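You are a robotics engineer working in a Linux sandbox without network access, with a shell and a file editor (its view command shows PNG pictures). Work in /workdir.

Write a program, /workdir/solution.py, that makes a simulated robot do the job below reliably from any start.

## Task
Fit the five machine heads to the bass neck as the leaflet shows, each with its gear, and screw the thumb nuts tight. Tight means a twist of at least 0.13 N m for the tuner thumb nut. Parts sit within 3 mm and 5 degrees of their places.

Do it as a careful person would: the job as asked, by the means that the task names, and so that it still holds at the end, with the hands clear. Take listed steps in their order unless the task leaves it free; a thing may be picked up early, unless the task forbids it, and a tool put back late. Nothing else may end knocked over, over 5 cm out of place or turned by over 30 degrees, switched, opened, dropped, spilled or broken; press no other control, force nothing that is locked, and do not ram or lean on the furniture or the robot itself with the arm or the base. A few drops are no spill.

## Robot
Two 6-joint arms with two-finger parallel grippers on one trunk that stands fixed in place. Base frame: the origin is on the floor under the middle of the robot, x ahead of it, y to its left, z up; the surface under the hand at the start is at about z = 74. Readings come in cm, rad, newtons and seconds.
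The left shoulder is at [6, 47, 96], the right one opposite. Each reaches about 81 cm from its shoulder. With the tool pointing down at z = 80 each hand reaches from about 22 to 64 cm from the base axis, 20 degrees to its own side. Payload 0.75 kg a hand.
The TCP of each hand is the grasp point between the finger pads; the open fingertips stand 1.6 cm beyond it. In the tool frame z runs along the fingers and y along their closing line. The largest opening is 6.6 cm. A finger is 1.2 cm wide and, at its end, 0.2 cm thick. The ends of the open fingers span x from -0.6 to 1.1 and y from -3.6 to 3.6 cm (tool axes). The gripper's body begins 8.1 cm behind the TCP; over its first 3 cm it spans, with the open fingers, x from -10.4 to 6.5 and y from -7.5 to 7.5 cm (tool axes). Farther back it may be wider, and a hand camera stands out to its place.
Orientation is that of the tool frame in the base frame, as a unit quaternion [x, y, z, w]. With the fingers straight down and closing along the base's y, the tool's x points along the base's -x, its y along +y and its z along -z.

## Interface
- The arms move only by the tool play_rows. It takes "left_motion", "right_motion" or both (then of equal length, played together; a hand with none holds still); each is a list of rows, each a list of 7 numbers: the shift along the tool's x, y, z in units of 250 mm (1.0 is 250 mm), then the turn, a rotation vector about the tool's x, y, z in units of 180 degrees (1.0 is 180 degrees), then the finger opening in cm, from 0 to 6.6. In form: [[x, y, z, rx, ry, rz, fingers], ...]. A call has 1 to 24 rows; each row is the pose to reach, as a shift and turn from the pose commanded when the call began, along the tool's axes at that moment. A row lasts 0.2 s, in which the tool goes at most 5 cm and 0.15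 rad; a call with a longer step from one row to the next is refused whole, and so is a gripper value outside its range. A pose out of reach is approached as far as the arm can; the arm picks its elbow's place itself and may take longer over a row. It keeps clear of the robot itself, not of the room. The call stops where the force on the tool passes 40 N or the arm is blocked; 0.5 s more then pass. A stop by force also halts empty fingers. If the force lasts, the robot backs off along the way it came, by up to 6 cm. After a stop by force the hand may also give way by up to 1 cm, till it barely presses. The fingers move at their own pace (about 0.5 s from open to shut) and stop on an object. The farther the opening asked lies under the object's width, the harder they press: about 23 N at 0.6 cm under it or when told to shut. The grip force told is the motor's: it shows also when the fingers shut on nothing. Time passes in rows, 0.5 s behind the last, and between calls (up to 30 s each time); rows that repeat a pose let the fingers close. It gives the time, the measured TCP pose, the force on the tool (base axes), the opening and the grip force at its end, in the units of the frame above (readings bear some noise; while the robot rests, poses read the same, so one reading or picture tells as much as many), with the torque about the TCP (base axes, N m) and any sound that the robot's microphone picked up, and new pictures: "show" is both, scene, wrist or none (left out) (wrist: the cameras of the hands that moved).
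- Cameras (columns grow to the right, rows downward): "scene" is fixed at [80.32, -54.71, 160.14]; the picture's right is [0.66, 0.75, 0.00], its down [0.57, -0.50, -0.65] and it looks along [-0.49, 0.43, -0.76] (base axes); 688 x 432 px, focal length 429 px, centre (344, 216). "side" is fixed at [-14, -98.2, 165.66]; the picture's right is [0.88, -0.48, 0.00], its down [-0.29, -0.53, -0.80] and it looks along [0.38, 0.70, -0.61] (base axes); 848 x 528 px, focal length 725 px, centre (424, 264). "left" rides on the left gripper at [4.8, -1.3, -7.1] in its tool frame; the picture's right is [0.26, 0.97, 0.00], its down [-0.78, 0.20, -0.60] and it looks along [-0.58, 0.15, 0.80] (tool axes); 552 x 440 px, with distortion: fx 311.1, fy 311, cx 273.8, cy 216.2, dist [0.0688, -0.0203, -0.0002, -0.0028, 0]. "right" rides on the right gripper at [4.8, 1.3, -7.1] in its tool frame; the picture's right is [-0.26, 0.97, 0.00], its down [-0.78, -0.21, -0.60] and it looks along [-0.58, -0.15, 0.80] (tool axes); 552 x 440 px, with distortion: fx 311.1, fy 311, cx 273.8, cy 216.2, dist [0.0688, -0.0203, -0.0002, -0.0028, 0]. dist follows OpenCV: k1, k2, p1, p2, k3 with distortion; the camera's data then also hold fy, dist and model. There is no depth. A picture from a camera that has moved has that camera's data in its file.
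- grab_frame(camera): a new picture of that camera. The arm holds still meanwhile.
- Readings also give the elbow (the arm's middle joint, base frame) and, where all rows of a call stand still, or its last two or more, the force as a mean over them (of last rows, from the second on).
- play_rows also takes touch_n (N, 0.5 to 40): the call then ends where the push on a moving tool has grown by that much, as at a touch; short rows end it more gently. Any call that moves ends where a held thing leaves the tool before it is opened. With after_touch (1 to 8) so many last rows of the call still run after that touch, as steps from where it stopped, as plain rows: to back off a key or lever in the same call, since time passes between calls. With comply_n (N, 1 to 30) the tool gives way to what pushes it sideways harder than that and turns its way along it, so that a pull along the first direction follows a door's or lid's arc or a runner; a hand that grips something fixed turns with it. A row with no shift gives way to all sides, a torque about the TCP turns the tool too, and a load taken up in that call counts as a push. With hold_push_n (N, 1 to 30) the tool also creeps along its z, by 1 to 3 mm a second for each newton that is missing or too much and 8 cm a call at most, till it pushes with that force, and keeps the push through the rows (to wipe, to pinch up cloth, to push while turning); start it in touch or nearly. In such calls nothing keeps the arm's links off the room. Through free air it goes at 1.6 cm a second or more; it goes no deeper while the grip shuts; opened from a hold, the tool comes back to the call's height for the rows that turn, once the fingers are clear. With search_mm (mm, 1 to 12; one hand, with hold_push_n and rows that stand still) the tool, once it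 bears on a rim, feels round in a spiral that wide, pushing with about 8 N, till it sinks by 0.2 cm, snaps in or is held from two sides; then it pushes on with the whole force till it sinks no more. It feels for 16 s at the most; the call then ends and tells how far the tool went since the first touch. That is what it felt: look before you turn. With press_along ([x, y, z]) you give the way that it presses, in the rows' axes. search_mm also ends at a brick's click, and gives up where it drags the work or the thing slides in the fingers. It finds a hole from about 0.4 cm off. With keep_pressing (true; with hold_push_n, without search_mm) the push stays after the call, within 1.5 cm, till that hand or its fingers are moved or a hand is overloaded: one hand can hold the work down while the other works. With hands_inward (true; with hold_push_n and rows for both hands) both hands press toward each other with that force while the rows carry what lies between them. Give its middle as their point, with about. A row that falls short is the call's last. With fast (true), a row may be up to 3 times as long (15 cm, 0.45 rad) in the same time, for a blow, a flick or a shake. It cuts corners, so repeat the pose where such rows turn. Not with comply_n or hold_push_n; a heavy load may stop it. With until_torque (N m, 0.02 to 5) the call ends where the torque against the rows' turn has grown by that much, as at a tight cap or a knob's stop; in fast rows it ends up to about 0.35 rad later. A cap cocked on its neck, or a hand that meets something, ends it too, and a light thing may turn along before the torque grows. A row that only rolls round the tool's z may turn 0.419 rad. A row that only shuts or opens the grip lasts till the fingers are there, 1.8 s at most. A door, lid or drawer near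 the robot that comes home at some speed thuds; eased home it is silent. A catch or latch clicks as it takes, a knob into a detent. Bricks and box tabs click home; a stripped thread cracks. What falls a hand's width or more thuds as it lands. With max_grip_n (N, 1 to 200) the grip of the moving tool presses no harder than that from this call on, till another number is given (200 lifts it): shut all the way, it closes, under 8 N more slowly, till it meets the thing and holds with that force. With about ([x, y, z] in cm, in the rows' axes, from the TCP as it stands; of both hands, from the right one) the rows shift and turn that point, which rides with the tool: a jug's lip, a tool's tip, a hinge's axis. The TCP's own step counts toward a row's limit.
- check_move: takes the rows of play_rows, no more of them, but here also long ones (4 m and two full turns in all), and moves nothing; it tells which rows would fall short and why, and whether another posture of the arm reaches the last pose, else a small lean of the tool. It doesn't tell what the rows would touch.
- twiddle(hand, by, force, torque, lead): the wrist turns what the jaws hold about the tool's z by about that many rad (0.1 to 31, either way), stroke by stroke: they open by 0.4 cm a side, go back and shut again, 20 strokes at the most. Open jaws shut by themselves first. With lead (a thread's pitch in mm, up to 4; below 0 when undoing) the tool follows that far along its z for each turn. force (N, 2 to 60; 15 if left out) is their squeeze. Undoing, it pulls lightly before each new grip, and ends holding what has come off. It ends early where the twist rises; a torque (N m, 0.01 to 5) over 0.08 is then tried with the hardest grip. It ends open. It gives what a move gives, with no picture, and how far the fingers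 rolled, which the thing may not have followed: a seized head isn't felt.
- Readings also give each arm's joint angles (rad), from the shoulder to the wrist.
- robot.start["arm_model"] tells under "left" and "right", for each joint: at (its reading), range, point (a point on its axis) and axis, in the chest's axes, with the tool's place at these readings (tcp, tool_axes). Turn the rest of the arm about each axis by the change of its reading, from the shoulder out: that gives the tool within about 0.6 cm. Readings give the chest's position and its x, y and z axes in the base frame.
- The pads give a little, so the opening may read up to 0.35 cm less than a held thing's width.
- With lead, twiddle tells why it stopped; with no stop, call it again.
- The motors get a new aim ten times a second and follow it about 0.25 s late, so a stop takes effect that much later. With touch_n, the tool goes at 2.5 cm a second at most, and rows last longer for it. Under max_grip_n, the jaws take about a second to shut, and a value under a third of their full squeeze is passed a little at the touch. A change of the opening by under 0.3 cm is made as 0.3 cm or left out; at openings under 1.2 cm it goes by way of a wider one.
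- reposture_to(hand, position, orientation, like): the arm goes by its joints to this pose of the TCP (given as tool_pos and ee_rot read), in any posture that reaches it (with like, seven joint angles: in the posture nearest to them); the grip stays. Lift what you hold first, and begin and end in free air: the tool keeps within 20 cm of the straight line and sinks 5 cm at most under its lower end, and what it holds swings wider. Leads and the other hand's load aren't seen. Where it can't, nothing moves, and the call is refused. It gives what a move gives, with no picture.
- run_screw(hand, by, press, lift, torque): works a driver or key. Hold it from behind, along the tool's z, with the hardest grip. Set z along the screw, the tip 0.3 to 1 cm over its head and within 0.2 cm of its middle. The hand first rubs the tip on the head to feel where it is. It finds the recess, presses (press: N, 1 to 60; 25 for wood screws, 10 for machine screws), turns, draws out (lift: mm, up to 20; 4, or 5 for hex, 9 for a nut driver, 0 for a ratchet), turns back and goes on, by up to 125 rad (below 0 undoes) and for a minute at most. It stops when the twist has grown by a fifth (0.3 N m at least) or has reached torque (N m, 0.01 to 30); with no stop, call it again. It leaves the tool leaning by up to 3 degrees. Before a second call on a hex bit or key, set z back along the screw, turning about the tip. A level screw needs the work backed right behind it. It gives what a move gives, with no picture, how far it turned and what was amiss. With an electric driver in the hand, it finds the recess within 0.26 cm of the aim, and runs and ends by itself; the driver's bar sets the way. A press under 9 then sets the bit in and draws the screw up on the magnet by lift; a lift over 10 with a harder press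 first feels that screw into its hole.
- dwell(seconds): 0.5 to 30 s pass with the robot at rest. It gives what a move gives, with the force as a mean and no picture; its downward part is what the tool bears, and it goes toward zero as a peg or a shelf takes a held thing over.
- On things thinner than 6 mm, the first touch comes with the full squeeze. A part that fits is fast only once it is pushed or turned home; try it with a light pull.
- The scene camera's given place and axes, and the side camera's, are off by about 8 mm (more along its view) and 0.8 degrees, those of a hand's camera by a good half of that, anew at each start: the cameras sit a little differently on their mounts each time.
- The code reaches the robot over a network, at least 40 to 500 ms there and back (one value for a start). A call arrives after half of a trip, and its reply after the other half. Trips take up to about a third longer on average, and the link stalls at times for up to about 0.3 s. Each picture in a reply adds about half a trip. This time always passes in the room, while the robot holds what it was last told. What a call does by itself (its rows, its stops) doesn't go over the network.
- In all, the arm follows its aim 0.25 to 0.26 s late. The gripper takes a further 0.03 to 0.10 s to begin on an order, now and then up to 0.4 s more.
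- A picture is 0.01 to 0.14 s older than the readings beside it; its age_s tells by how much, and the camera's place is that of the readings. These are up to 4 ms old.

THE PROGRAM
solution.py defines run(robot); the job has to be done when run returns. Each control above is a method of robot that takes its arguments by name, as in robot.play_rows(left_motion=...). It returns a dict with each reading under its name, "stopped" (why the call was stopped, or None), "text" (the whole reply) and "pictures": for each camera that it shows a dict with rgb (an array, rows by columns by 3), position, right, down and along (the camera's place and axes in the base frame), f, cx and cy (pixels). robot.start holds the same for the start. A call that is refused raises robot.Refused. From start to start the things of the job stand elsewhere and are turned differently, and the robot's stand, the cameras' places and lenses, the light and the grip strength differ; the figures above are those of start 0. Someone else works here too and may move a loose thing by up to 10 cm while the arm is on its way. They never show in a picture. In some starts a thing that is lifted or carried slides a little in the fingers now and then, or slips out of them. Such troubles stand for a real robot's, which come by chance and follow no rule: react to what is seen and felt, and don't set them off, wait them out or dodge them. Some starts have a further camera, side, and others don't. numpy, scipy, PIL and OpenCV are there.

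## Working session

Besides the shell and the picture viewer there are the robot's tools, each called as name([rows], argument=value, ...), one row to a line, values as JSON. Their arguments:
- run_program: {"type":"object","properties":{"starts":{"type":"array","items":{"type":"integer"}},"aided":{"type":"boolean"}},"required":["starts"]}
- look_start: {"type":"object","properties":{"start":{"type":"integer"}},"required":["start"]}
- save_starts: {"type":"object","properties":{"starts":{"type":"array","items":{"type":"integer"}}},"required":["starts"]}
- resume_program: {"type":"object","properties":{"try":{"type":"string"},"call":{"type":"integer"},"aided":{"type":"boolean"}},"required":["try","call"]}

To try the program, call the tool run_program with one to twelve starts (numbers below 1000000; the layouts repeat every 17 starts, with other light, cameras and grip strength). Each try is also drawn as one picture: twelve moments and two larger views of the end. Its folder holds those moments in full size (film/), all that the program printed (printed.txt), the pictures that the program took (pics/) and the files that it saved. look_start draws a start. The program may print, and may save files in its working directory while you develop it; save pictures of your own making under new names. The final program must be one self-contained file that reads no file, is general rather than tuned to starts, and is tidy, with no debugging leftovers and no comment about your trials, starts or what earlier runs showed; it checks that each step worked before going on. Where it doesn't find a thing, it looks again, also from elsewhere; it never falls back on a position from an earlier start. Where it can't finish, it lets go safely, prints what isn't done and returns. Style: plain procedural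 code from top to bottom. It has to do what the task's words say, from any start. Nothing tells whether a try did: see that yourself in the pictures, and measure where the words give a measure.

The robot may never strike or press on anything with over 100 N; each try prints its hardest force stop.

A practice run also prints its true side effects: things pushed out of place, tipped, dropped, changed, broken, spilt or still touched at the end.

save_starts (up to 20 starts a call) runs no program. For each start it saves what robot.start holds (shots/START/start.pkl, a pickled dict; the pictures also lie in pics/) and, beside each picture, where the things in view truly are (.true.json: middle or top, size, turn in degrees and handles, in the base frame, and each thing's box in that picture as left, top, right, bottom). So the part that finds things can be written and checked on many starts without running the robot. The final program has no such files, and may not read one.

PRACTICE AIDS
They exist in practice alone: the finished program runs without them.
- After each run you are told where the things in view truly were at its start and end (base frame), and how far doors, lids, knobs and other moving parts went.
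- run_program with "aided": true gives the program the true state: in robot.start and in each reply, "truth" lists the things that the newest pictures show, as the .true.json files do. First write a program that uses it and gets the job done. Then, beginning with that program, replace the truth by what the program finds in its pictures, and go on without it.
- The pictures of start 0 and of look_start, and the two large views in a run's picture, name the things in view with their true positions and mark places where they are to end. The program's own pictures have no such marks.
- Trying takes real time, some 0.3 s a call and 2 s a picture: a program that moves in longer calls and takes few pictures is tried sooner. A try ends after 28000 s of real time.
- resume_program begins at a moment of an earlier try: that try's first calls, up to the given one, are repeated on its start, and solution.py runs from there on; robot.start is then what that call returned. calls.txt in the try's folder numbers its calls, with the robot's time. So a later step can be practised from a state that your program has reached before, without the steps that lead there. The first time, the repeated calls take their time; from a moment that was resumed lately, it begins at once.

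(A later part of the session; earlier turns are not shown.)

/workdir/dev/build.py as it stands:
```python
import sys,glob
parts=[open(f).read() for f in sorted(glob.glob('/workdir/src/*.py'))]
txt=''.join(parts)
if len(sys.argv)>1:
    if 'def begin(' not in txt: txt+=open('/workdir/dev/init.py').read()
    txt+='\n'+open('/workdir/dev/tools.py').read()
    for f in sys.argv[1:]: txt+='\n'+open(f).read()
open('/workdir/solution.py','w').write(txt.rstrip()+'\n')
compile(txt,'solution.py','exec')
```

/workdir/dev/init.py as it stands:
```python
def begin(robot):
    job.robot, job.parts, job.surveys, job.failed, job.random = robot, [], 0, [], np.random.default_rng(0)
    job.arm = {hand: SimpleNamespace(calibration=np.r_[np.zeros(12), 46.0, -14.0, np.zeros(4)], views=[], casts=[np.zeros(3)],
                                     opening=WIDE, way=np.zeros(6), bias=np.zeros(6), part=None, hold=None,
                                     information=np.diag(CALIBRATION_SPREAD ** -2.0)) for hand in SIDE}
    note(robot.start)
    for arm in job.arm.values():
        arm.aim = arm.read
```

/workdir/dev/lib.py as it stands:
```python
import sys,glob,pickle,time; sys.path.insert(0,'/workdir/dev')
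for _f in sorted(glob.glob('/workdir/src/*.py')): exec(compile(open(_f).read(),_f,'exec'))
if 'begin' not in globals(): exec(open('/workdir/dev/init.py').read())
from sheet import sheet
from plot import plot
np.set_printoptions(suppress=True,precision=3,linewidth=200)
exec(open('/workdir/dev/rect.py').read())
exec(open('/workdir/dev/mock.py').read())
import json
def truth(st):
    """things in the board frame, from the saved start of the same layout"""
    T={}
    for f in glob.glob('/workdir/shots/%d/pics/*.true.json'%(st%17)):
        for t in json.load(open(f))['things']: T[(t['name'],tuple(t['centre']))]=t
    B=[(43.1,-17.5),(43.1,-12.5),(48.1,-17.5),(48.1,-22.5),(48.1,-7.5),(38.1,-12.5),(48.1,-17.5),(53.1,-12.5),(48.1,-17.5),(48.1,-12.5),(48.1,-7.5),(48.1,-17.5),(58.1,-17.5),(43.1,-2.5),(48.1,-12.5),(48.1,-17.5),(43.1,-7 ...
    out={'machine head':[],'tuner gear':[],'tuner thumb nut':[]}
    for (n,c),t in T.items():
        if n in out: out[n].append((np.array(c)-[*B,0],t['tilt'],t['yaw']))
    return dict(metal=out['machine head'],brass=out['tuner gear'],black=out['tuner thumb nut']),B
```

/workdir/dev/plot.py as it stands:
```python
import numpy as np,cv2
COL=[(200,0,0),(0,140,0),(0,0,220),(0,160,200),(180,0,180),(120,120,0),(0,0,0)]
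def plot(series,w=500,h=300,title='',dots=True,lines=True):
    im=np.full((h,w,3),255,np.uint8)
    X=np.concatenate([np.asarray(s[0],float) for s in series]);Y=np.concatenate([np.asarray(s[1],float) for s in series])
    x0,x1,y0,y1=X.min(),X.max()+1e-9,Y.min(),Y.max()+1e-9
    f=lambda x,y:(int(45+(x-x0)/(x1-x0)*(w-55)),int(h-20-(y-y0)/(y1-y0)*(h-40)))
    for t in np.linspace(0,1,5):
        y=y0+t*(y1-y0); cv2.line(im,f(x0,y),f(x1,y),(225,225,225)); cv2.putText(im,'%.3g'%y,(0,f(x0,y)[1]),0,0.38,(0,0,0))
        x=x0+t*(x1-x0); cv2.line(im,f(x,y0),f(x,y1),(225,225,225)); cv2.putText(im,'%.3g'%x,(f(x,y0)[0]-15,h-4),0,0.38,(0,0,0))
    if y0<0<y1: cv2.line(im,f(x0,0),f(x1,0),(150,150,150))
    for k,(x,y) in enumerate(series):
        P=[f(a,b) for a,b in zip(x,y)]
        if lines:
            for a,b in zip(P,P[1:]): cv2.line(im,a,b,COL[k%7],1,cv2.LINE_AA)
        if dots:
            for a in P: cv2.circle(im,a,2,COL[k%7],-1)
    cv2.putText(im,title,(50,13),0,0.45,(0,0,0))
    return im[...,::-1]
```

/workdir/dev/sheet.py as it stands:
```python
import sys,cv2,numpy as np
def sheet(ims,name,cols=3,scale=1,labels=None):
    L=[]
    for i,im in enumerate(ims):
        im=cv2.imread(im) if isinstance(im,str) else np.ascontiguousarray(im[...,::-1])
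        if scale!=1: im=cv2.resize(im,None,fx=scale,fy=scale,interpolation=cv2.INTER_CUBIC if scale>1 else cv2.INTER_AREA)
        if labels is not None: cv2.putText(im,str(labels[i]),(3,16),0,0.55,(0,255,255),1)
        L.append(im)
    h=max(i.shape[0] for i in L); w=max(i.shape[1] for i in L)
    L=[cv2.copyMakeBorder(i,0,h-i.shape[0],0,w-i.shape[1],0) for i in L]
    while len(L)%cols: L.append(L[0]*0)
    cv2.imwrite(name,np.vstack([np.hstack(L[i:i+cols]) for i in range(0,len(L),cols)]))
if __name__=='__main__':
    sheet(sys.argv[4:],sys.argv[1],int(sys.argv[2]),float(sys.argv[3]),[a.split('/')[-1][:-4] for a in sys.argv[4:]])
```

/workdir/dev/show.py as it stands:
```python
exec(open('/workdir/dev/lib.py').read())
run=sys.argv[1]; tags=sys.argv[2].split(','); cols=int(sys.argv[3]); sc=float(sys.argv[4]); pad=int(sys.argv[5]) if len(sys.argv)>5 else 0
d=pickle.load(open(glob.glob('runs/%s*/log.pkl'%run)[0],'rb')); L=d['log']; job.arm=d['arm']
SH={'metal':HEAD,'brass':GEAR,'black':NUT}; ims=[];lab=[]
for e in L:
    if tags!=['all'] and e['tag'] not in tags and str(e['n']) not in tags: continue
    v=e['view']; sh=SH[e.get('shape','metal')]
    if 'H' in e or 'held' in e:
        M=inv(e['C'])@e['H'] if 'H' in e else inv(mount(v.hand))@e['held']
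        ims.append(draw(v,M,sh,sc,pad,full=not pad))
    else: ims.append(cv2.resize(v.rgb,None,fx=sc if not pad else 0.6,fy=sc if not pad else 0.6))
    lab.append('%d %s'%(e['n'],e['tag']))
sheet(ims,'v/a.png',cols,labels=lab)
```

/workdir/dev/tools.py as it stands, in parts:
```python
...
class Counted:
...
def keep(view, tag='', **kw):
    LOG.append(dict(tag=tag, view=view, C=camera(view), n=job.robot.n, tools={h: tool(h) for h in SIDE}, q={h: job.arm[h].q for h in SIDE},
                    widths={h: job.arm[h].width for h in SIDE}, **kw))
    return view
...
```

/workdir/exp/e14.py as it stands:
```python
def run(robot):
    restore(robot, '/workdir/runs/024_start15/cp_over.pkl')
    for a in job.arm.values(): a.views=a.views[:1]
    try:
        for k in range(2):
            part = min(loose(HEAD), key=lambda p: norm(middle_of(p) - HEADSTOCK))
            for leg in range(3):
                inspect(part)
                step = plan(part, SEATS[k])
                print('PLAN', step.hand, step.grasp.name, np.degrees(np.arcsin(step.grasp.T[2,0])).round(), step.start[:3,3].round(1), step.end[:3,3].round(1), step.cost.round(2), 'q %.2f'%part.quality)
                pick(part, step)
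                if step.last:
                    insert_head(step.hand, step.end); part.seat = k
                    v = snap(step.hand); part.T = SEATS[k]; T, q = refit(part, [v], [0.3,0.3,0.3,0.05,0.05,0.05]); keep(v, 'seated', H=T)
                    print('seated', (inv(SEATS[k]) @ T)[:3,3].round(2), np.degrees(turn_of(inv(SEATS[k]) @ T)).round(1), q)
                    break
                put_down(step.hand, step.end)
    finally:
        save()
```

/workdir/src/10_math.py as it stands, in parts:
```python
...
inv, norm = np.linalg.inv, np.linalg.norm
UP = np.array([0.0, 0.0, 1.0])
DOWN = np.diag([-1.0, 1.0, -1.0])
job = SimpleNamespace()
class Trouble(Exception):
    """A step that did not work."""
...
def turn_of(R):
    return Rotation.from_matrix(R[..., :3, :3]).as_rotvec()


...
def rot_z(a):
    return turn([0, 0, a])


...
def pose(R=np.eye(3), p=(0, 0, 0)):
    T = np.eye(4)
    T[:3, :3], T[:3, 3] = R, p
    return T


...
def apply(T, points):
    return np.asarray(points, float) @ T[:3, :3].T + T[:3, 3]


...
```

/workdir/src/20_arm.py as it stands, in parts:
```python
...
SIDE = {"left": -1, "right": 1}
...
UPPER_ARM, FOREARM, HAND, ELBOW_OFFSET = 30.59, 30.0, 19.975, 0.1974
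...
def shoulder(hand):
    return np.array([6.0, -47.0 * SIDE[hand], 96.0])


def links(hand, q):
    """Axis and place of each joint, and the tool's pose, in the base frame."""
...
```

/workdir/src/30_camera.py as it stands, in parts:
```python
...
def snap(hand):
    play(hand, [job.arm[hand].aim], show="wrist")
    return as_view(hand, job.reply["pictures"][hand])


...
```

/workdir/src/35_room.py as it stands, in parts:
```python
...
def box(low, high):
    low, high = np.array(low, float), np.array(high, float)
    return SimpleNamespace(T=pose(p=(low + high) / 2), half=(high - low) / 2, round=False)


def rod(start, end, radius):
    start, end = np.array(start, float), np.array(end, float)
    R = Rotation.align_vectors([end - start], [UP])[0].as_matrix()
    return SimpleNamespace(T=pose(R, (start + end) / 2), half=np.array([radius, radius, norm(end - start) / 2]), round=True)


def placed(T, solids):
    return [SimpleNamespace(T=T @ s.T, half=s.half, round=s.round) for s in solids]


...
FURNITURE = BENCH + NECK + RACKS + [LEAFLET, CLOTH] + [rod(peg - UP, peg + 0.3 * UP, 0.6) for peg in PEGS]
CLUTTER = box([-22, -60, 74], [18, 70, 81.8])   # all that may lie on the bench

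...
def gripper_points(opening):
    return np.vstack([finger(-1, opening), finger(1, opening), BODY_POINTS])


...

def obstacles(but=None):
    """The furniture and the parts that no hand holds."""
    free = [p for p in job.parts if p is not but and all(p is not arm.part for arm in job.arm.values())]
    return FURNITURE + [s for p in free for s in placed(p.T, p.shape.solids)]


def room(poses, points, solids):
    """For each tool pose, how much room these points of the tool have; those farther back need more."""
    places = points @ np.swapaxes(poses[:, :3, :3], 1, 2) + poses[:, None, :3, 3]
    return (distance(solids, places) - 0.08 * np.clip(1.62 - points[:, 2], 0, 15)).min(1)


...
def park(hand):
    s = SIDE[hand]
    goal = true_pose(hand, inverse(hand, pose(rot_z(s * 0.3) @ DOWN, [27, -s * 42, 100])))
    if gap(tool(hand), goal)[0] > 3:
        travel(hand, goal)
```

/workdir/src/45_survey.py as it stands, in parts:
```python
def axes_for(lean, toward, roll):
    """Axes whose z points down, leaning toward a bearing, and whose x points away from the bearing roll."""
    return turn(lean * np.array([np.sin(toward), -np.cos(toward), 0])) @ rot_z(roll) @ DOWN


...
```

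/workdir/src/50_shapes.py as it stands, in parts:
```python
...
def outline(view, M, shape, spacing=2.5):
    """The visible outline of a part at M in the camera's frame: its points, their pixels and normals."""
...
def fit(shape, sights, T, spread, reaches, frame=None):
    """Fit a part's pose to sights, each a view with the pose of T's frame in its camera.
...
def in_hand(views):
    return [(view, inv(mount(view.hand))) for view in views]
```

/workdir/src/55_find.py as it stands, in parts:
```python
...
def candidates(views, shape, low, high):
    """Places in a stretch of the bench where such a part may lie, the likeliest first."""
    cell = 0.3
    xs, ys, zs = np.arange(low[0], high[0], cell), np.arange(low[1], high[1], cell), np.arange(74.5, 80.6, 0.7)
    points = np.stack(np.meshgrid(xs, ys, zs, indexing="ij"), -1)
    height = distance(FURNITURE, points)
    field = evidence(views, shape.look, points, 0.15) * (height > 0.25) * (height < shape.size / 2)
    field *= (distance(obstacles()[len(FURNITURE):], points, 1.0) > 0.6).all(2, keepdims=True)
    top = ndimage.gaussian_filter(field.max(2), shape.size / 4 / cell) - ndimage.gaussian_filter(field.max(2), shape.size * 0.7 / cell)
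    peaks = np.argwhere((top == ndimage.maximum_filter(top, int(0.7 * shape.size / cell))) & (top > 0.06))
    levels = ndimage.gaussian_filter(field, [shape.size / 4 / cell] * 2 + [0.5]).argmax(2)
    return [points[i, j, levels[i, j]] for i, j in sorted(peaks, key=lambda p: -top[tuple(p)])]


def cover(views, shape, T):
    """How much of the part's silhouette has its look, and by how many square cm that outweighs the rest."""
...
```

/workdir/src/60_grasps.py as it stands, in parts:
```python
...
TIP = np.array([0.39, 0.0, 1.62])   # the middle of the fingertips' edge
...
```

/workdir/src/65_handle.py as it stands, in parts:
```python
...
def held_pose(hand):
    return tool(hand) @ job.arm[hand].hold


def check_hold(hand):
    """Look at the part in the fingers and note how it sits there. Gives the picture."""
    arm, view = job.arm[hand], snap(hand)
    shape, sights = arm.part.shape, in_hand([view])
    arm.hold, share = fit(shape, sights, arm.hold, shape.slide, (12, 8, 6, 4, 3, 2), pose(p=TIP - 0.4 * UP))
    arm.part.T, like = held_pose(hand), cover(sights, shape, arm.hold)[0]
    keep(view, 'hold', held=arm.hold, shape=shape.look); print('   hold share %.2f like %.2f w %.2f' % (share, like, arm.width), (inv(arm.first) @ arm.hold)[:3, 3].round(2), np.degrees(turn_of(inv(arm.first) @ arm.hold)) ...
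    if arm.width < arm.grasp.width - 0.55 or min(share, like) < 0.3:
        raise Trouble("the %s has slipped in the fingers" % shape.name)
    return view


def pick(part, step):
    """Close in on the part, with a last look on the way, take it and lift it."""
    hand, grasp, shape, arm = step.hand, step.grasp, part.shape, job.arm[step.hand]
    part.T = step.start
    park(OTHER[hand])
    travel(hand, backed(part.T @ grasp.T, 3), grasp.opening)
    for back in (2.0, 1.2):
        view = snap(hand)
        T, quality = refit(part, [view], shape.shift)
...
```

View /workdir/v/a.png

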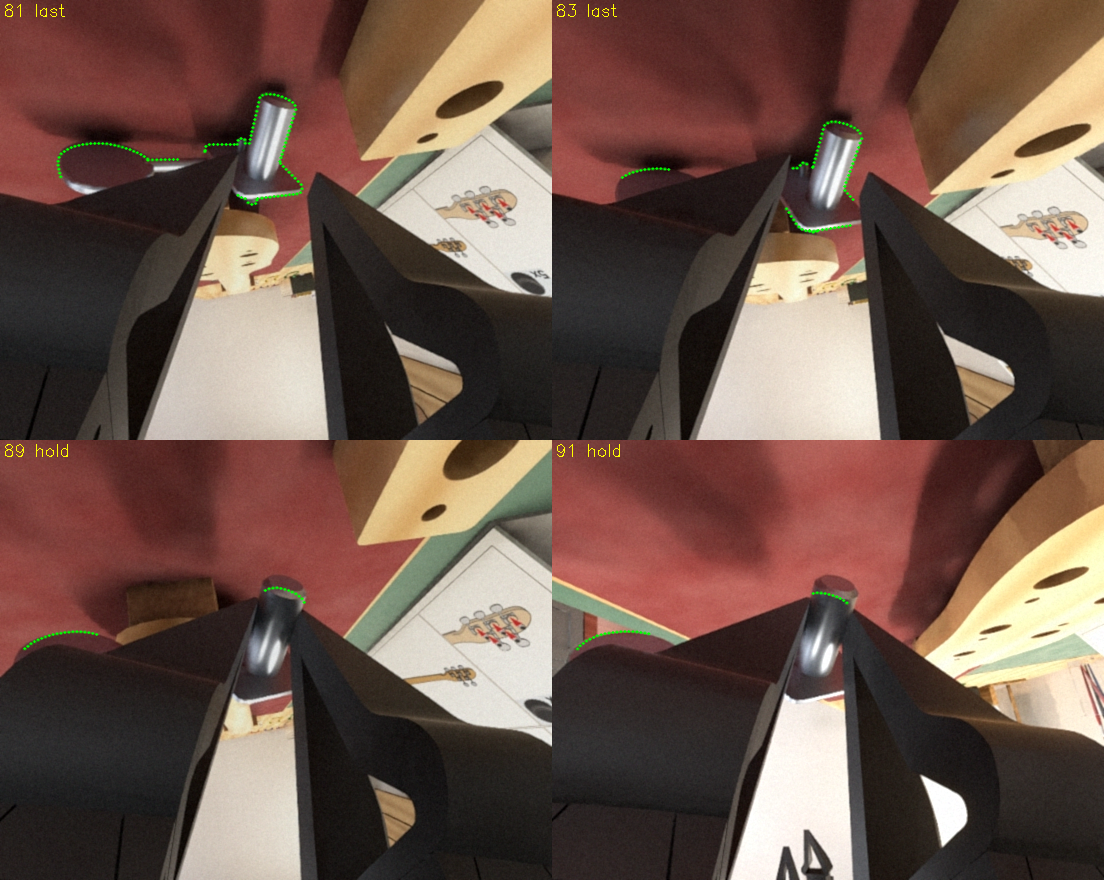

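View /workdir/runs/026_start15/film.png

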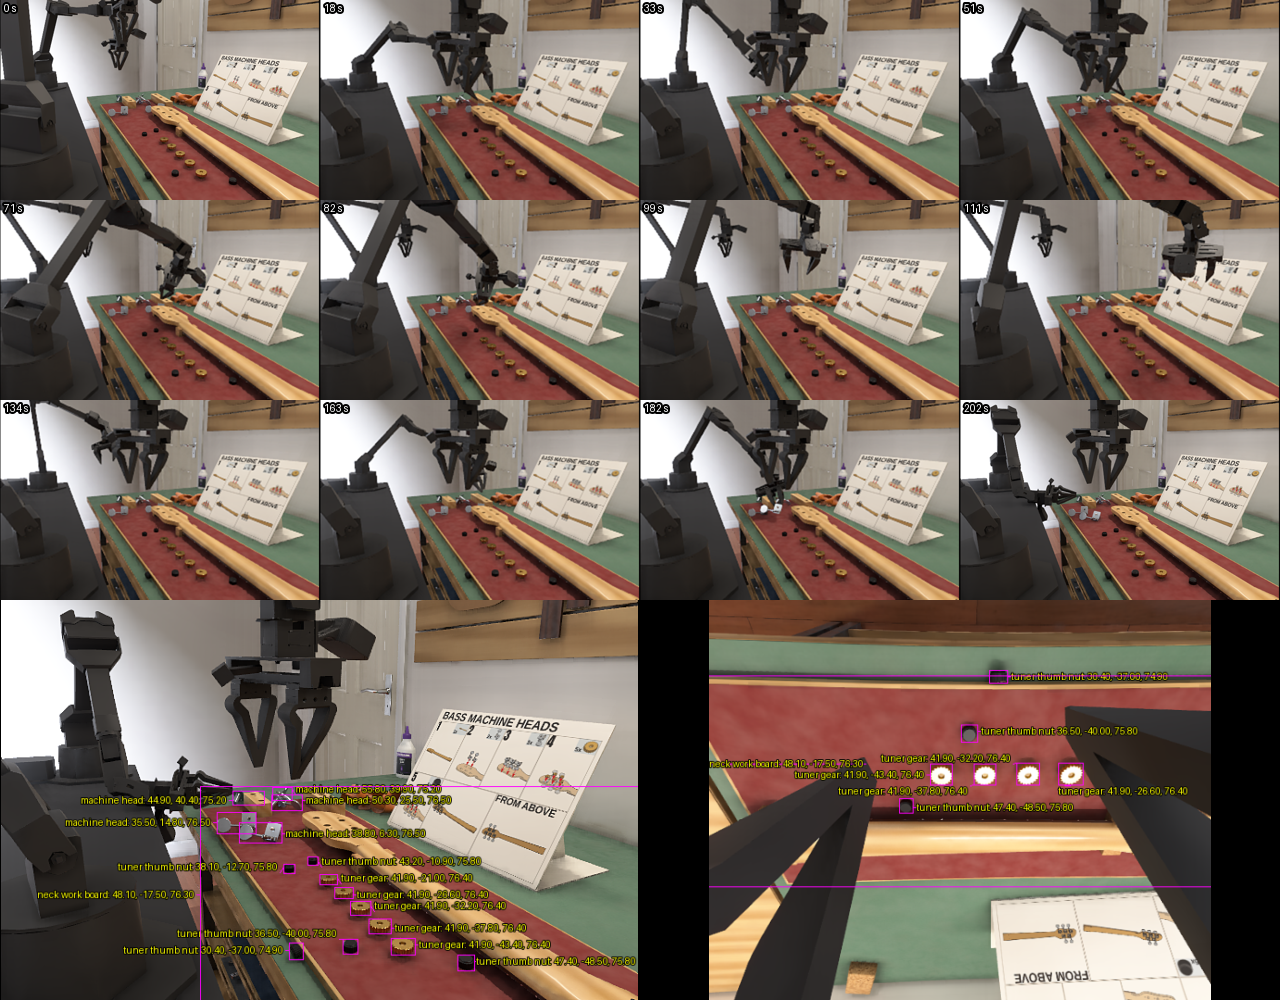

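```bash
cd /workdir && cat > /tmp/a.py <<'E'
exec(open('/workdir/dev/lib.py').read())
d=pickle.load(open('runs/026_start15/log.pkl','rb')); job.arm=d['arm']
a=job.arm['left']; print(a.q, links('left',a.q)[1][2:4], a.read)
E
python3 /tmp/a.py; cat > exp/e13.py <<'E'
import re
def run(robot):
    begin(Counted(robot))
    park('right')
    hand='left'; a=job.arm[hand]
    def probe(poses):
        rows=[]
        for T in poses:
            Dm=inv(a.aim)@T; rows.append([float(v) for v in (*Dm[:3,3]/25,*turn_of(Dm)/np.pi,6.6)])
        t=robot.check_move(left_motion=rows)['text']
        m=re.search(r'\(row (\d+): ([^;]*); short by ([\d.]+)',t)
        return (int(m.group(1))-1,m.group(2)[:40],float(m.group(3))) if m else None
    for name,R in [('down cam near',DOWN),('down cam far',rot_z(2.0)@DOWN),('down side',rot_z(-1.57)@DOWN),('lean+x .6',axes_for(0.6,0,0)),('lean+x 1.0',axes_for(1.0,0,0)),('lean-y .8',axes_for(0.8,-1.57,-1.57))]:
        for y,z in ((10,77),(10,85),(0,92),(25,77),(45,77)):
            xs=np.arange(44,12,-1.4)
            poses=[pose(R,[x,y,z]) for x in xs]
            r=probe(poses)
            if r and 'body' in r[1]:
                T=poses[r[0]].copy(); T[0,3]+=r[2]; P=apply(T,gripper_points(6.6)); w=T[:3,3]-T[:3,2]*HAND
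                print(name,y,z,'tcp x %.1f'%T[0,3],'wrist',w.round(1),'rear pt',P[P[:,0].argmin()].round(1))
            else: print(name,y,z,r and (xs[r[0]].round(),r[1]))
E
python3 dev/build.py exp/e13.py
```

```text
[ 1.387  0.703  2.014 -1.905  1.354 -0.512] [[ 10.373  23.431 115.004]
 [ 12.626  11.287  87.665]] [[ 0.04  -0.212  0.976 32.13 ]
 [-0.122 -0.971 -0.206  7.17 ]
 [ 0.992 -0.111 -0.064 86.38 ]
 [ 0.     0.     0.     1.   ]]
```

run_program(starts=[5])

```text
start 5: the program ran to its end; ended at 8 s after 31 calls; force stops 0; side effects: none; picture: runs/027_start5/film.png
truly, at the start (base frame, cm): machine head middle [50.9, 43.9, 75.1], turned -163.0 degrees; tuner gear middle [31.9, -16.0, 76.4], turned -90.0 degrees; machine head middle [36.8, 23.4, 76.5], turned -111.0 degrees; tuner gear middle [31.9, -21.6, 76.4], turned -90.0 degrees; machine head middle [48.3, 23.0, 77.8], turned 135.0 degrees; tuner gear middle [31.9, -27.2, 76.4], turned -90.0 degrees; machine head middle [33.2, 47.3, 75.2], turned 74.0 degrees; tuner gear middle [31.9, -32.8, 76.4], turned -90.0 degrees; machine head middle [22.3, 6.4, 75.8], turned -121.0 degrees; tuner gear middle [31.9, -38.4, 76.4], turned -90.0 degrees; tuner thumb nut middle [27.0, -5.8, 75.8], turned 24.0 degrees; tuner thumb nut middle [36.9, -22.9, 75.8], turned -174.0 degrees; tuner thumb nut middle [47.4, -12.4, 75.8], turned -123.0 degrees; tuner thumb nut middle [26.4, -14.4, 75.8], turned 69.0 degrees; tuner thumb nut middle [28.0, -40.3, 75.8], turned -95.0 degrees; neck work board middle [38.1, -12.5, 76.3], turned -90.0 degrees
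truly, at the end (base frame, cm): machine head middle [50.9, 43.9, 75.1], turned -163.0 degrees; tuner gear middle [31.9, -16.0, 76.4], turned -90.0 degrees; machine head middle [36.8, 23.4, 76.5], turned -111.0 degrees; tuner gear middle [31.9, -21.6, 76.4], turned -90.0 degrees; machine head middle [48.3, 23.0, 77.8], turned 135.0 degrees; tuner gear middle [31.9, -27.2, 76.4], turned -90.0 degrees; machine head middle [33.2, 47.3, 75.2], turned 74.0 degrees; tuner gear middle [31.9, -32.8, 76.4], turned -90.0 degrees; machine head middle [22.3, 6.4, 75.8], turned -121.0 degrees; tuner gear middle [31.9, -38.4, 76.4], turned -90.0 degrees; tuner thumb nut middle [27.0, -5.8, 75.8], turned 24.0 degrees; tuner thumb nut middle [36.9, -22.9, 75.8], turned -174.0 degrees; tuner thumb nut middle [47.4, -12.4, 75.8], turned -123.0 degrees; tuner thumb nut middle [26.4, -14.4, 75.8], turned 69.0 degrees; tuner thumb nut middle [28.0, -40.3, 75.8], turned -95.0 degrees; bass neck middle [41.8, -25.9, 77.9], turned -90.0 degrees
down cam near 10 77 tcp x 20.4 wrist [20.4 10.  97. ] rear pt [13.7  7.5 86. ]
down cam near 10 85 None
down cam near 0 92 (np.float64(44.0), 'the arm is stretched')
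down cam near 25 77 tcp x 20.4 wrist [20.4 25.  97. ] rear pt [13.7 22.5 86. ]
down cam near 45 77 tcp x 23.1 wrist [23.1 45.  97. ] rear pt [16.4 42.5 86. ]
down cam far 10 77 (np.float64(24.0), 'joint 6 at its end (1 is at the shoulder')
down cam far 10 85 (np.float64(24.0), 'joint 6 at its end (1 is at the shoulder')
down cam far 0 92 (np.float64(44.0), 'the arm is stretched')
down cam far 25 77 tcp x 24.1 wrist [24.1 25.  97. ] rear pt [15.7 25.  86.5]
down cam far 45 77 tcp x 24.3 wrist [24.3 45.  97. ] rear pt [15.9 45.  86.5]
down side 10 77 tcp x 23.4 wrist [23.4 10.  97. ] rear pt [15.8 12.7 86.5]
down side 10 85 None
down side 0 92 (np.float64(44.0), 'the arm is stretched')
down side 25 77 tcp x 23.5 wrist [23.5 25.  97. ] rear pt [15.9 27.7 86.5]
down side 45 77 tcp x 24.2 wrist [24.2 45.  97. ] rear pt [16.6 47.7 86.5]
lean+x .6 10 77 tcp x 27.7 wrist [16.4 10.  93.5] rear pt [12.   6.  92.9]
lean+x .6 10 85 None
lean+x .6 0 92 None
lean+x .6 25 77 tcp x 27.6 wrist [16.3 25.  93.5] rear pt [11.9 21.  92.9]
lean+x .6 45 77 (np.float64(37.0), 'joint 6 at its end (1 is at the shoulder')
lean+x 1.0 10 77 tcp x 33.4 wrist [16.6 10.  87.8] rear pt [12.7  6.  85.5]
lean+x 1.0 10 85 None
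lean+x 1.0 0 92 None
lean+x 1.0 25 77 tcp x 33.4 wrist [16.6 25.  87.8] rear pt [12.7 21.  85.5]
lean+x 1.0 45 77 (np.float64(44.0), 'joint 6 at its end (1 is at the shoulder')
lean-y .8 10 77 tcp x 25.0 wrist [25.  24.3 90.9] rear pt [17.4 18.7 81.7]
lean-y .8 10 85 None
lean-y .8 0 92 None
lean-y .8 25 77 tcp x 25.0 wrist [25.  39.3 90.9] rear pt [17.4 33.7 81.7]
lean-y .8 45 77 tcp x 25.0 wrist [25.  59.3 90.9] rear pt [17.4 53.7 81.7]
```

```bash
cd /workdir && cat > dev/sub.py <<'E'
def sub(p,a,b):
    p='/workdir/'+p; s=open(p).read(); assert s.count(a)==1,(p,a,s.count(a)); open(p,'w').write(s.replace(a,b))
def swap(p,start,end,new):
    """replace from the text start up to (not including) the text end; end None = to the end of the file"""
    p='/workdir/'+p; s=open(p).read(); a=s.index(start); b=len(s) if end is None else s.index(end,a+1); open(p,'w').write(s[:a]+new+s[b:])
E
python3 - <<'E'
import sys; sys.path.insert(0,'/workdir/dev')
from sub import *
swap('src/35_room.py','def obstacles(','def room(','''def part_solids(but=None):
    """The parts that no hand holds."""
    free = [p for p in job.parts if p is not but and all(p is not arm.part for arm in job.arm.values())]
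    return [s for p in free for s in placed(p.T, p.shape.solids)]


def obstacles(but=None):
    board = np.mean([arm.calibration[12:15] for arm in job.arm.values()], 0)
    return FURNITURE + placed(pose(p=-board), STAND) + part_solids(but)


''')
sub('src/35_room.py','CLUTTER = box(','''STAND = [box([-30, -70, 0], [16, 70, 89.3]), rod([0, 0, 89], [0, 0, 180], 7)] + [   # the robot's own, in the base frame
    rod(shoulder(hand) - 8 * UP, shoulder(hand) + 4 * UP, 9) for hand in SIDE]
CLUTTER = box(''')
sub('src/55_find.py','obstacles()[len(FURNITURE):]','part_solids()')
swap('src/65_handle.py','def check_hold','def pick(','''def check_hold(hand):
    """Look at the part in the fingers and note how it sits there. Gives the picture."""
    arm, view = job.arm[hand], snap(hand)
    shape, sights = arm.part.shape, in_hand([view])
    hold, share = fit(shape, sights, arm.hold, shape.slide, (4, 3, 2), pose(p=TIP - 0.4 * UP))
    n = len(outline(view, sights[0][1] @ hold, shape)[0])
    if n > 100 and share > 0.45:
        arm.hold = hold
    arm.part.T, like = held_pose(hand), cover(sights, shape, arm.hold)[0]
    keep(view, 'hold', held=arm.hold, shape=shape.look, first=arm.first); print('   hold n %d share %.2f like %.2f w %.2f' % (n, share, like, arm.width), (inv(arm.first) @ hold)[:3, 3].round(2), np.degrees(turn_of(inv(arm.first) @ hold)).round(1))  # DEV
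    if arm.width < arm.grasp.width - 0.55:
        raise Trouble("the %s has slipped in the fingers" % shape.name)
    return view


''')
E
python3 dev/build.py exp/e14.py
```

```text
(no output)
```

resume_program(try="024_start15", call=72)

```text
start 15: the program ran to its end; ended at 337 s after 94 calls; force stops 0; side effects: none; picture: runs/028_start15/film.png
truly, at the start (base frame, cm): machine head middle [55.8, 39.9, 75.2], turned 127.0 degrees; tuner gear middle [41.9, -21.0, 76.4], turned -90.0 degrees; machine head middle [50.3, 25.5, 76.5], turned 13.0 degrees; tuner gear middle [41.9, -26.6, 76.4], turned -90.0 degrees; machine head middle [52.3, 13.0, 76.5], turned -124.0 degrees; tuner gear middle [41.9, -32.2, 76.4], turned -90.0 degrees; machine head middle [44.9, 40.4, 75.2], turned 39.0 degrees; tuner gear middle [41.9, -37.8, 76.4], turned -90.0 degrees; machine head middle [35.5, 14.8, 76.5], turned -112.0 degrees; tuner gear middle [41.9, -43.4, 76.4], turned -90.0 degrees; tuner thumb nut middle [38.1, -12.7, 75.8], turned -115.0 degrees; tuner thumb nut middle [43.2, -10.9, 75.8], turned -131.0 degrees; tuner thumb nut middle [30.3, -37.0, 74.9], turned -136.0 degrees; tuner thumb nut middle [36.5, -40.0, 75.8], turned 8.0 degrees; tuner thumb nut middle [47.4, -48.5, 75.8], turned -2.0 degrees; neck work board middle [48.1, -17.5, 76.3], turned -90.0 degrees
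truly, at the end (base frame, cm): machine head middle [55.8, 39.9, 75.2], turned 127.0 degrees; tuner gear middle [41.9, -21.0, 76.4], turned -90.0 degrees; machine head middle [50.3, 25.5, 76.5], turned 13.0 degrees; tuner gear middle [41.9, -26.6, 76.4], turned -90.0 degrees; machine head middle [56.9, 1.0, 78.4], turned 91.0 degrees; tuner gear middle [41.9, -32.2, 76.4], turned -90.0 degrees; machine head middle [44.9, 40.4, 75.2], turned 39.0 degrees; tuner gear middle [41.9, -37.8, 76.4], turned -90.0 degrees; machine head middle [56.9, -4.8, 78.4], turned 91.0 degrees; tuner gear middle [41.9, -43.4, 76.4], turned -90.0 degrees; tuner thumb nut middle [38.1, -12.7, 75.8], turned -115.0 degrees; tuner thumb nut middle [43.2, -10.9, 75.8], turned -131.0 degrees; tuner thumb nut middle [30.4, -37.0, 74.9], turned -118.0 degrees; tuner thumb nut middle [36.5, -40.0, 75.8], turned 8.0 degrees; tuner thumb nut middle [47.4, -48.5, 75.8], turned -2.0 degrees; neck work board middle [48.1, -17.5, 76.3], turned -90.0 degrees
w 0.64 g 23 
123 t248 r lower 0.80 got [0.16 0.09 1.09] at [ 5.84 16.69 81.99] F [1.5 0.9 3.2] M [-0.13  0.12  0.03] w 0.64 g 23 
   hold n 232 share 0.87 like 0.86 w 0.64 [ 0.05 -0.09  0.12] [-9.7  3.8 -2. ]
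125 t253 r lower -0.10 got [0.2  0.03 0.88] at [ 5.87 16.49 81.6 ] F [9.5 6.9 0.2] M [-0.11  0.22  0.16] w 0.64 g 23 
126 t255 r lower -0.10 got [ 0.12 -0.05  0.27] at [ 5.83 16.4  81.01] F [-12.9  -9.6   5.7] M [ 0.12 -0.01 -0.12] w 0.66 g 23 
   hold n 239 share 0.83 like 0.85 w 0.66 [ 0.03 -0.12  0.14] [-14.1   3.7  -3.5]
seated [ 0.1  -0.01  0.13] [-3.7 -1.9 -0.2] 0.8068489761932365
PLAN right stud -20.0 [-9.9 31.6 77.6] [ 6.1 11.6 79.2] 0.81 q 0.86
   last look q 0.90 [ 0.03 -0.06  0.02] 0.6
   last look q 0.86 [ 0.02 -0.    0.02] 0.7
146 t300 r at part at [-10.23  29.72  78.76] F [ -9.4 -15.    3.7] M [0.01 0.07 0.1 ] w 1.87 g 0 miss [-0.09 -0.07 -0.11] [-0.2  0.1  0. ] 
147 t301 r shut at [-10.17  29.81  78.78] F [-4.2 -7.5  3.2] M [-0.17  0.06  0.01] w 0.64 g 23 miss [-0.03  0.02 -0.09] [-0.   0.2 -0.2] 
   hold n 101 share 1.00 like 0.88 w 0.64 [ 0.07 -0.01 -0.01] [-0.3  0.3  1. ]
   hold n 103 share 0.61 like 0.71 w 0.64 [0.04 0.03 0.03] [-2.2  0.4  1.6]
153 t316 r lower 3.60 got [0.07 0.19 3.78] at [ 6.12 11.74 85.11] F [19.8 15.7 -3.3] M [-0.17  0.11 -0.07] w 0.64 g 22 
   hold n 103 share 0.64 like 0.71 w 0.64 [0.05 0.02 0.04] [-2.4  0.4  1.3]
   holes [[0.04, 0.03, 0.0], [0.04, 0.03, 0.0]]
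155 t318 r lower 3.40 got [0.01 0.09 3.47] at [ 6.09 11.67 84.8 ] F [19.  14.7 -3.1] M [-0.13  0.07 -0.06] w 0.64 g 23 
156 t320 r lower 2.50 got [0.17 0.32 3.37] at [ 6.24 11.86 84.7 ] F [7.2 5.9 6.7] M [-0.13  0.22 -0.01] w 0.64 g 23 
157 t321 r lower 3.40 got [-0.19  0.02  3.34] at [ 6.03 11.6  84.66] F [-17.1 -12.6  -0.1] M [ 0.12 -0.05  0.01] w 0.66 g 23 
158 t323 r lower 2.50 got [-0.1  -0.1   2.36] at [ 6.13 11.5  83.69] F [-16.5 -11.8  -0.7] M [0.05 0.03 0.03] w 0.66 g 24 
159 t325 r lower 1.60 got [0.13 0.09 2.  ] at [ 6.21 11.68 83.33] F [-2.7 -2.5  1.5] M [-0.04  0.16  0.04] w 0.66 g 23 
160 t327 r lower 0.80 got [0.2  0.07 1.11] at [ 6.27 11.63 82.44] F [1.7 2.2 4. ] M [-0.13  0.1  -0.03] w 0.66 g 22 
   hold n 113 share 0.56 like 0.62 w 0.66 [ 0.02  0.02 -0.01] [-8.1  4.   3.4]
162 t332 r lower -0.10 got [0.06 0.02 0.11] at [ 6.03 11.4  81.46] F [14.8 11.  -4.3] M [-0.15  0.12  0.01] w 0.66 g 24 
   hold n 126 share 0.56 like 0.59 w 0.66 [ 0.04  0.04 -0.12] [-12.6   3.8   3.1]
seated [ 0.03 -0.13  0.27] [-2.2  0.   0.1] 0.7060616900450506
```

```bash
cd /workdir && head -42 runs/028_start15/printed.txt | cut -c1-170; rm -f v/a.png; python3 dev/show.py 028 hold,seated 4 0.55
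```

```text
PLAN left post -90.0 [ 6.7 29.3 77.6] [-7.4 21.5 77.5] 2.34 q 0.77
   last look q 0.54 [-0.01 -0.07 -0.04] 0.9
   last look q 0.64 [ 0.02 -0.02  0.01] 0.8
86 t175 l at part at [ 6.95 31.08 77.61] F [-10.2   4.5   5.3] M [ 0.09 -0.06  0.05] w 2.60 g 0 miss [0.01 0.03 0.01] [-0.1  0.   0.1] 
87 t176 l shut at [ 7.05 31.03 77.59] F [-9.7  4.7  2.6] M [-0.07 -0.06  0.01] w 1.30 g 23 miss [ 0.11 -0.01 -0.01] [-0.  -0.2 -0.3] 
   hold n 58 share 0.38 like 0.66 w 1.30 [-0.08  0.23 -0.1 ] [-5.2 -1.8 -6.3]
   hold n 60 share 0.48 like 0.66 w 1.30 [-0.04  0.12 -0.08] [-1.4  0.  -3.9]
92 t185 l lower 0.80 got [0.15 0.02 1.03] at [-6.63 23.31 78.66] F [1.4 0.7 3.5] M [ 0.02  0.14 -0.06] w 1.30 g 23 
93 t186 l lower 0.05 got [-0.01  0.01  0.01] at [-6.79 23.29 77.65] F [-1.9  2.5  3.6] M [ 0.04  0.08 -0.08] w 1.30 g 23 
PLAN right stud 28.0 [-7.4 21.6 77.6] [ 6.1 17.4 79.2] 0.87 q 0.81
   last look q 0.87 [-0.04 -0.08  0.01] 1.2
   last look q 0.88 [ 0.03 -0.03  0.01] 0.3
111 t226 r at part at [-7.77 20.34 79.24] F [ -7.2 -11.4   3.4] M [-0.04  0.12  0.1 ] w 1.87 g 0 miss [-0.1   0.02 -0.06] [-0.3 -0.   0.4] 
112 t228 r shut at [-7.81 20.5  79.18] F [-6.1 -7.8  3. ] M [ 0.05 -0.05  0.03] w 0.64 g 23 miss [-0.14  0.17 -0.11] [0.1 0.1 0.2] 
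   hold n 265 share 0.87 like 0.88 w 0.64 [0.1  0.   0.01] [-1.  -0.  -0.1]
   hold n 263 share 0.91 like 0.85 w 0.64 [ 0.07 -0.03  0.08] [-3.3  1.5 -0.1]
118 t241 r lower 3.60 got [0.03 0.07 3.41] at [ 5.7  16.64 84.29] F [17.6 15.2 -3.7] M [-0.15  0.12 -0.03] w 0.64 g 23 
   hold n 262 share 0.91 like 0.85 w 0.64 [ 0.06 -0.03  0.06] [-3.2  1.6 -0.1]
   holes [[0.02, 0.03, 0.0]]
120 t243 r lower 3.40 got [-0.04 -0.03  3.4 ] at [ 5.66 16.57 84.3 ] F [ 7.5  7.  -5.2] M [ 0.1   0.01 -0.15] w 0.64 g 23 
121 t245 r lower 2.50 got [0.07 0.03 2.51] at [ 5.76 16.63 83.41] F [-1.2 -0.7  2.5] M [-0.18  0.14 -0.02] w 0.64 g 23 
122 t246 r lower 1.60 got [0.03 0.02 1.56] at [ 5.73 16.62 82.46] F [-3.6 -3.7  2.2] M [-0.07  0.16  0.07] w 0.64 g 23 
123 t248 r lower 0.80 got [0.16 0.09 1.09] at [ 5.84 16.69 81.99] F [1.5 0.9 3.2] M [-0.13  0.12  0.03] w 0.64 g 23 
   hold n 232 share 0.87 like 0.86 w 0.64 [ 0.05 -0.09  0.12] [-9.7  3.8 -2. ]
125 t253 r lower -0.10 got [0.2  0.03 0.88] at [ 5.87 16.49 81.6 ] F [9.5 6.9 0.2] M [-0.11  0.22  0.16] w 0.64 g 23 
126 t255 r lower -0.10 got [ 0.12 -0.05  0.27] at [ 5.83 16.4  81.01] F [-12.9  -9.6   5.7] M [ 0.12 -0.01 -0.12] w 0.66 g 23 
   hold n 239 share 0.83 like 0.85 w 0.66 [ 0.03 -0.12  0.14] [-14.1   3.7  -3.5]
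seated [ 0.1  -0.01  0.13] [-3.7 -1.9 -0.2] 0.8068489761932365
PLAN right stud -20.0 [-9.9 31.6 77.6] [ 6.1 11.6 79.2] 0.81 q 0.86
   last look q 0.90 [ 0.03 -0.06  0.02] 0.6
   last look q 0.86 [ 0.02 -0.    0.02] 0.7
146 t300 r at part at [-10.23  29.72  78.76] F [ -9.4 -15.    3.7] M [0.01 0.07 0.1 ] w 1.87 g 0 miss [-0.09 -0.07 -0.11] [-0.2  0.1  0. ] 
147 t301 r shut at [-10.17  29.81  78.78] F [-4.2 -7.5  3.2] M [-0.17  0.06  0.01] w 0.64 g 23 miss [-0.03  0.02 -0.09] [-0.   0.2 -0.2] 
   hold n 101 share 1.00 like 0.88 w 0.64 [ 0.07 -0.01 -0.01] [-0.3  0.3  1. ]
   hold n 103 share 0.61 like 0.71 w 0.64 [0.04 0.03 0.03] [-2.2  0.4  1.6]
153 t316 r lower 3.60 got [0.07 0.19 3.78] at [ 6.12 11.74 85.11] F [19.8 15.7 -3.3] M [-0.17  0.11 -0.07] w 0.64 g 22 
   hold n 103 share 0.64 like 0.71 w 0.64 [0.05 0.02 0.04] [-2.4  0.4  1.3]
   holes [[0.04, 0.03, 0.0], [0.04, 0.03, 0.0]]
155 t318 r lower 3.40 got [0.01 0.09 3.47] at [ 6.09 11.67 84.8 ] F [19.  14.7 -3.1] M [-0.13  0.07 -0.06] w 0.64 g 23 
156 t320 r lower 2.50 got [0.17 0.32 3.37] at [ 6.24 11.86 84.7 ] F [7.2 5.9 6.7] M [-0.13  0.22 -0.01] w 0.64 g 23 
157 t321 r lower 3.40 got [-0.19  0.02  3.34] at [ 6.03 11.6  84.66] F [-17.1 -12.6  -0.1] M [ 0.12 -0.05  0.01] w 0.66 g 23 
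158 t323 r lower 2.50 got [-0.1  -0.1   2.36] at [ 6.13 11.5  83.69] F [-16.5 -11.8  -0.7] M [0.05 0.03 0.03] w 0.66 g 24 
```

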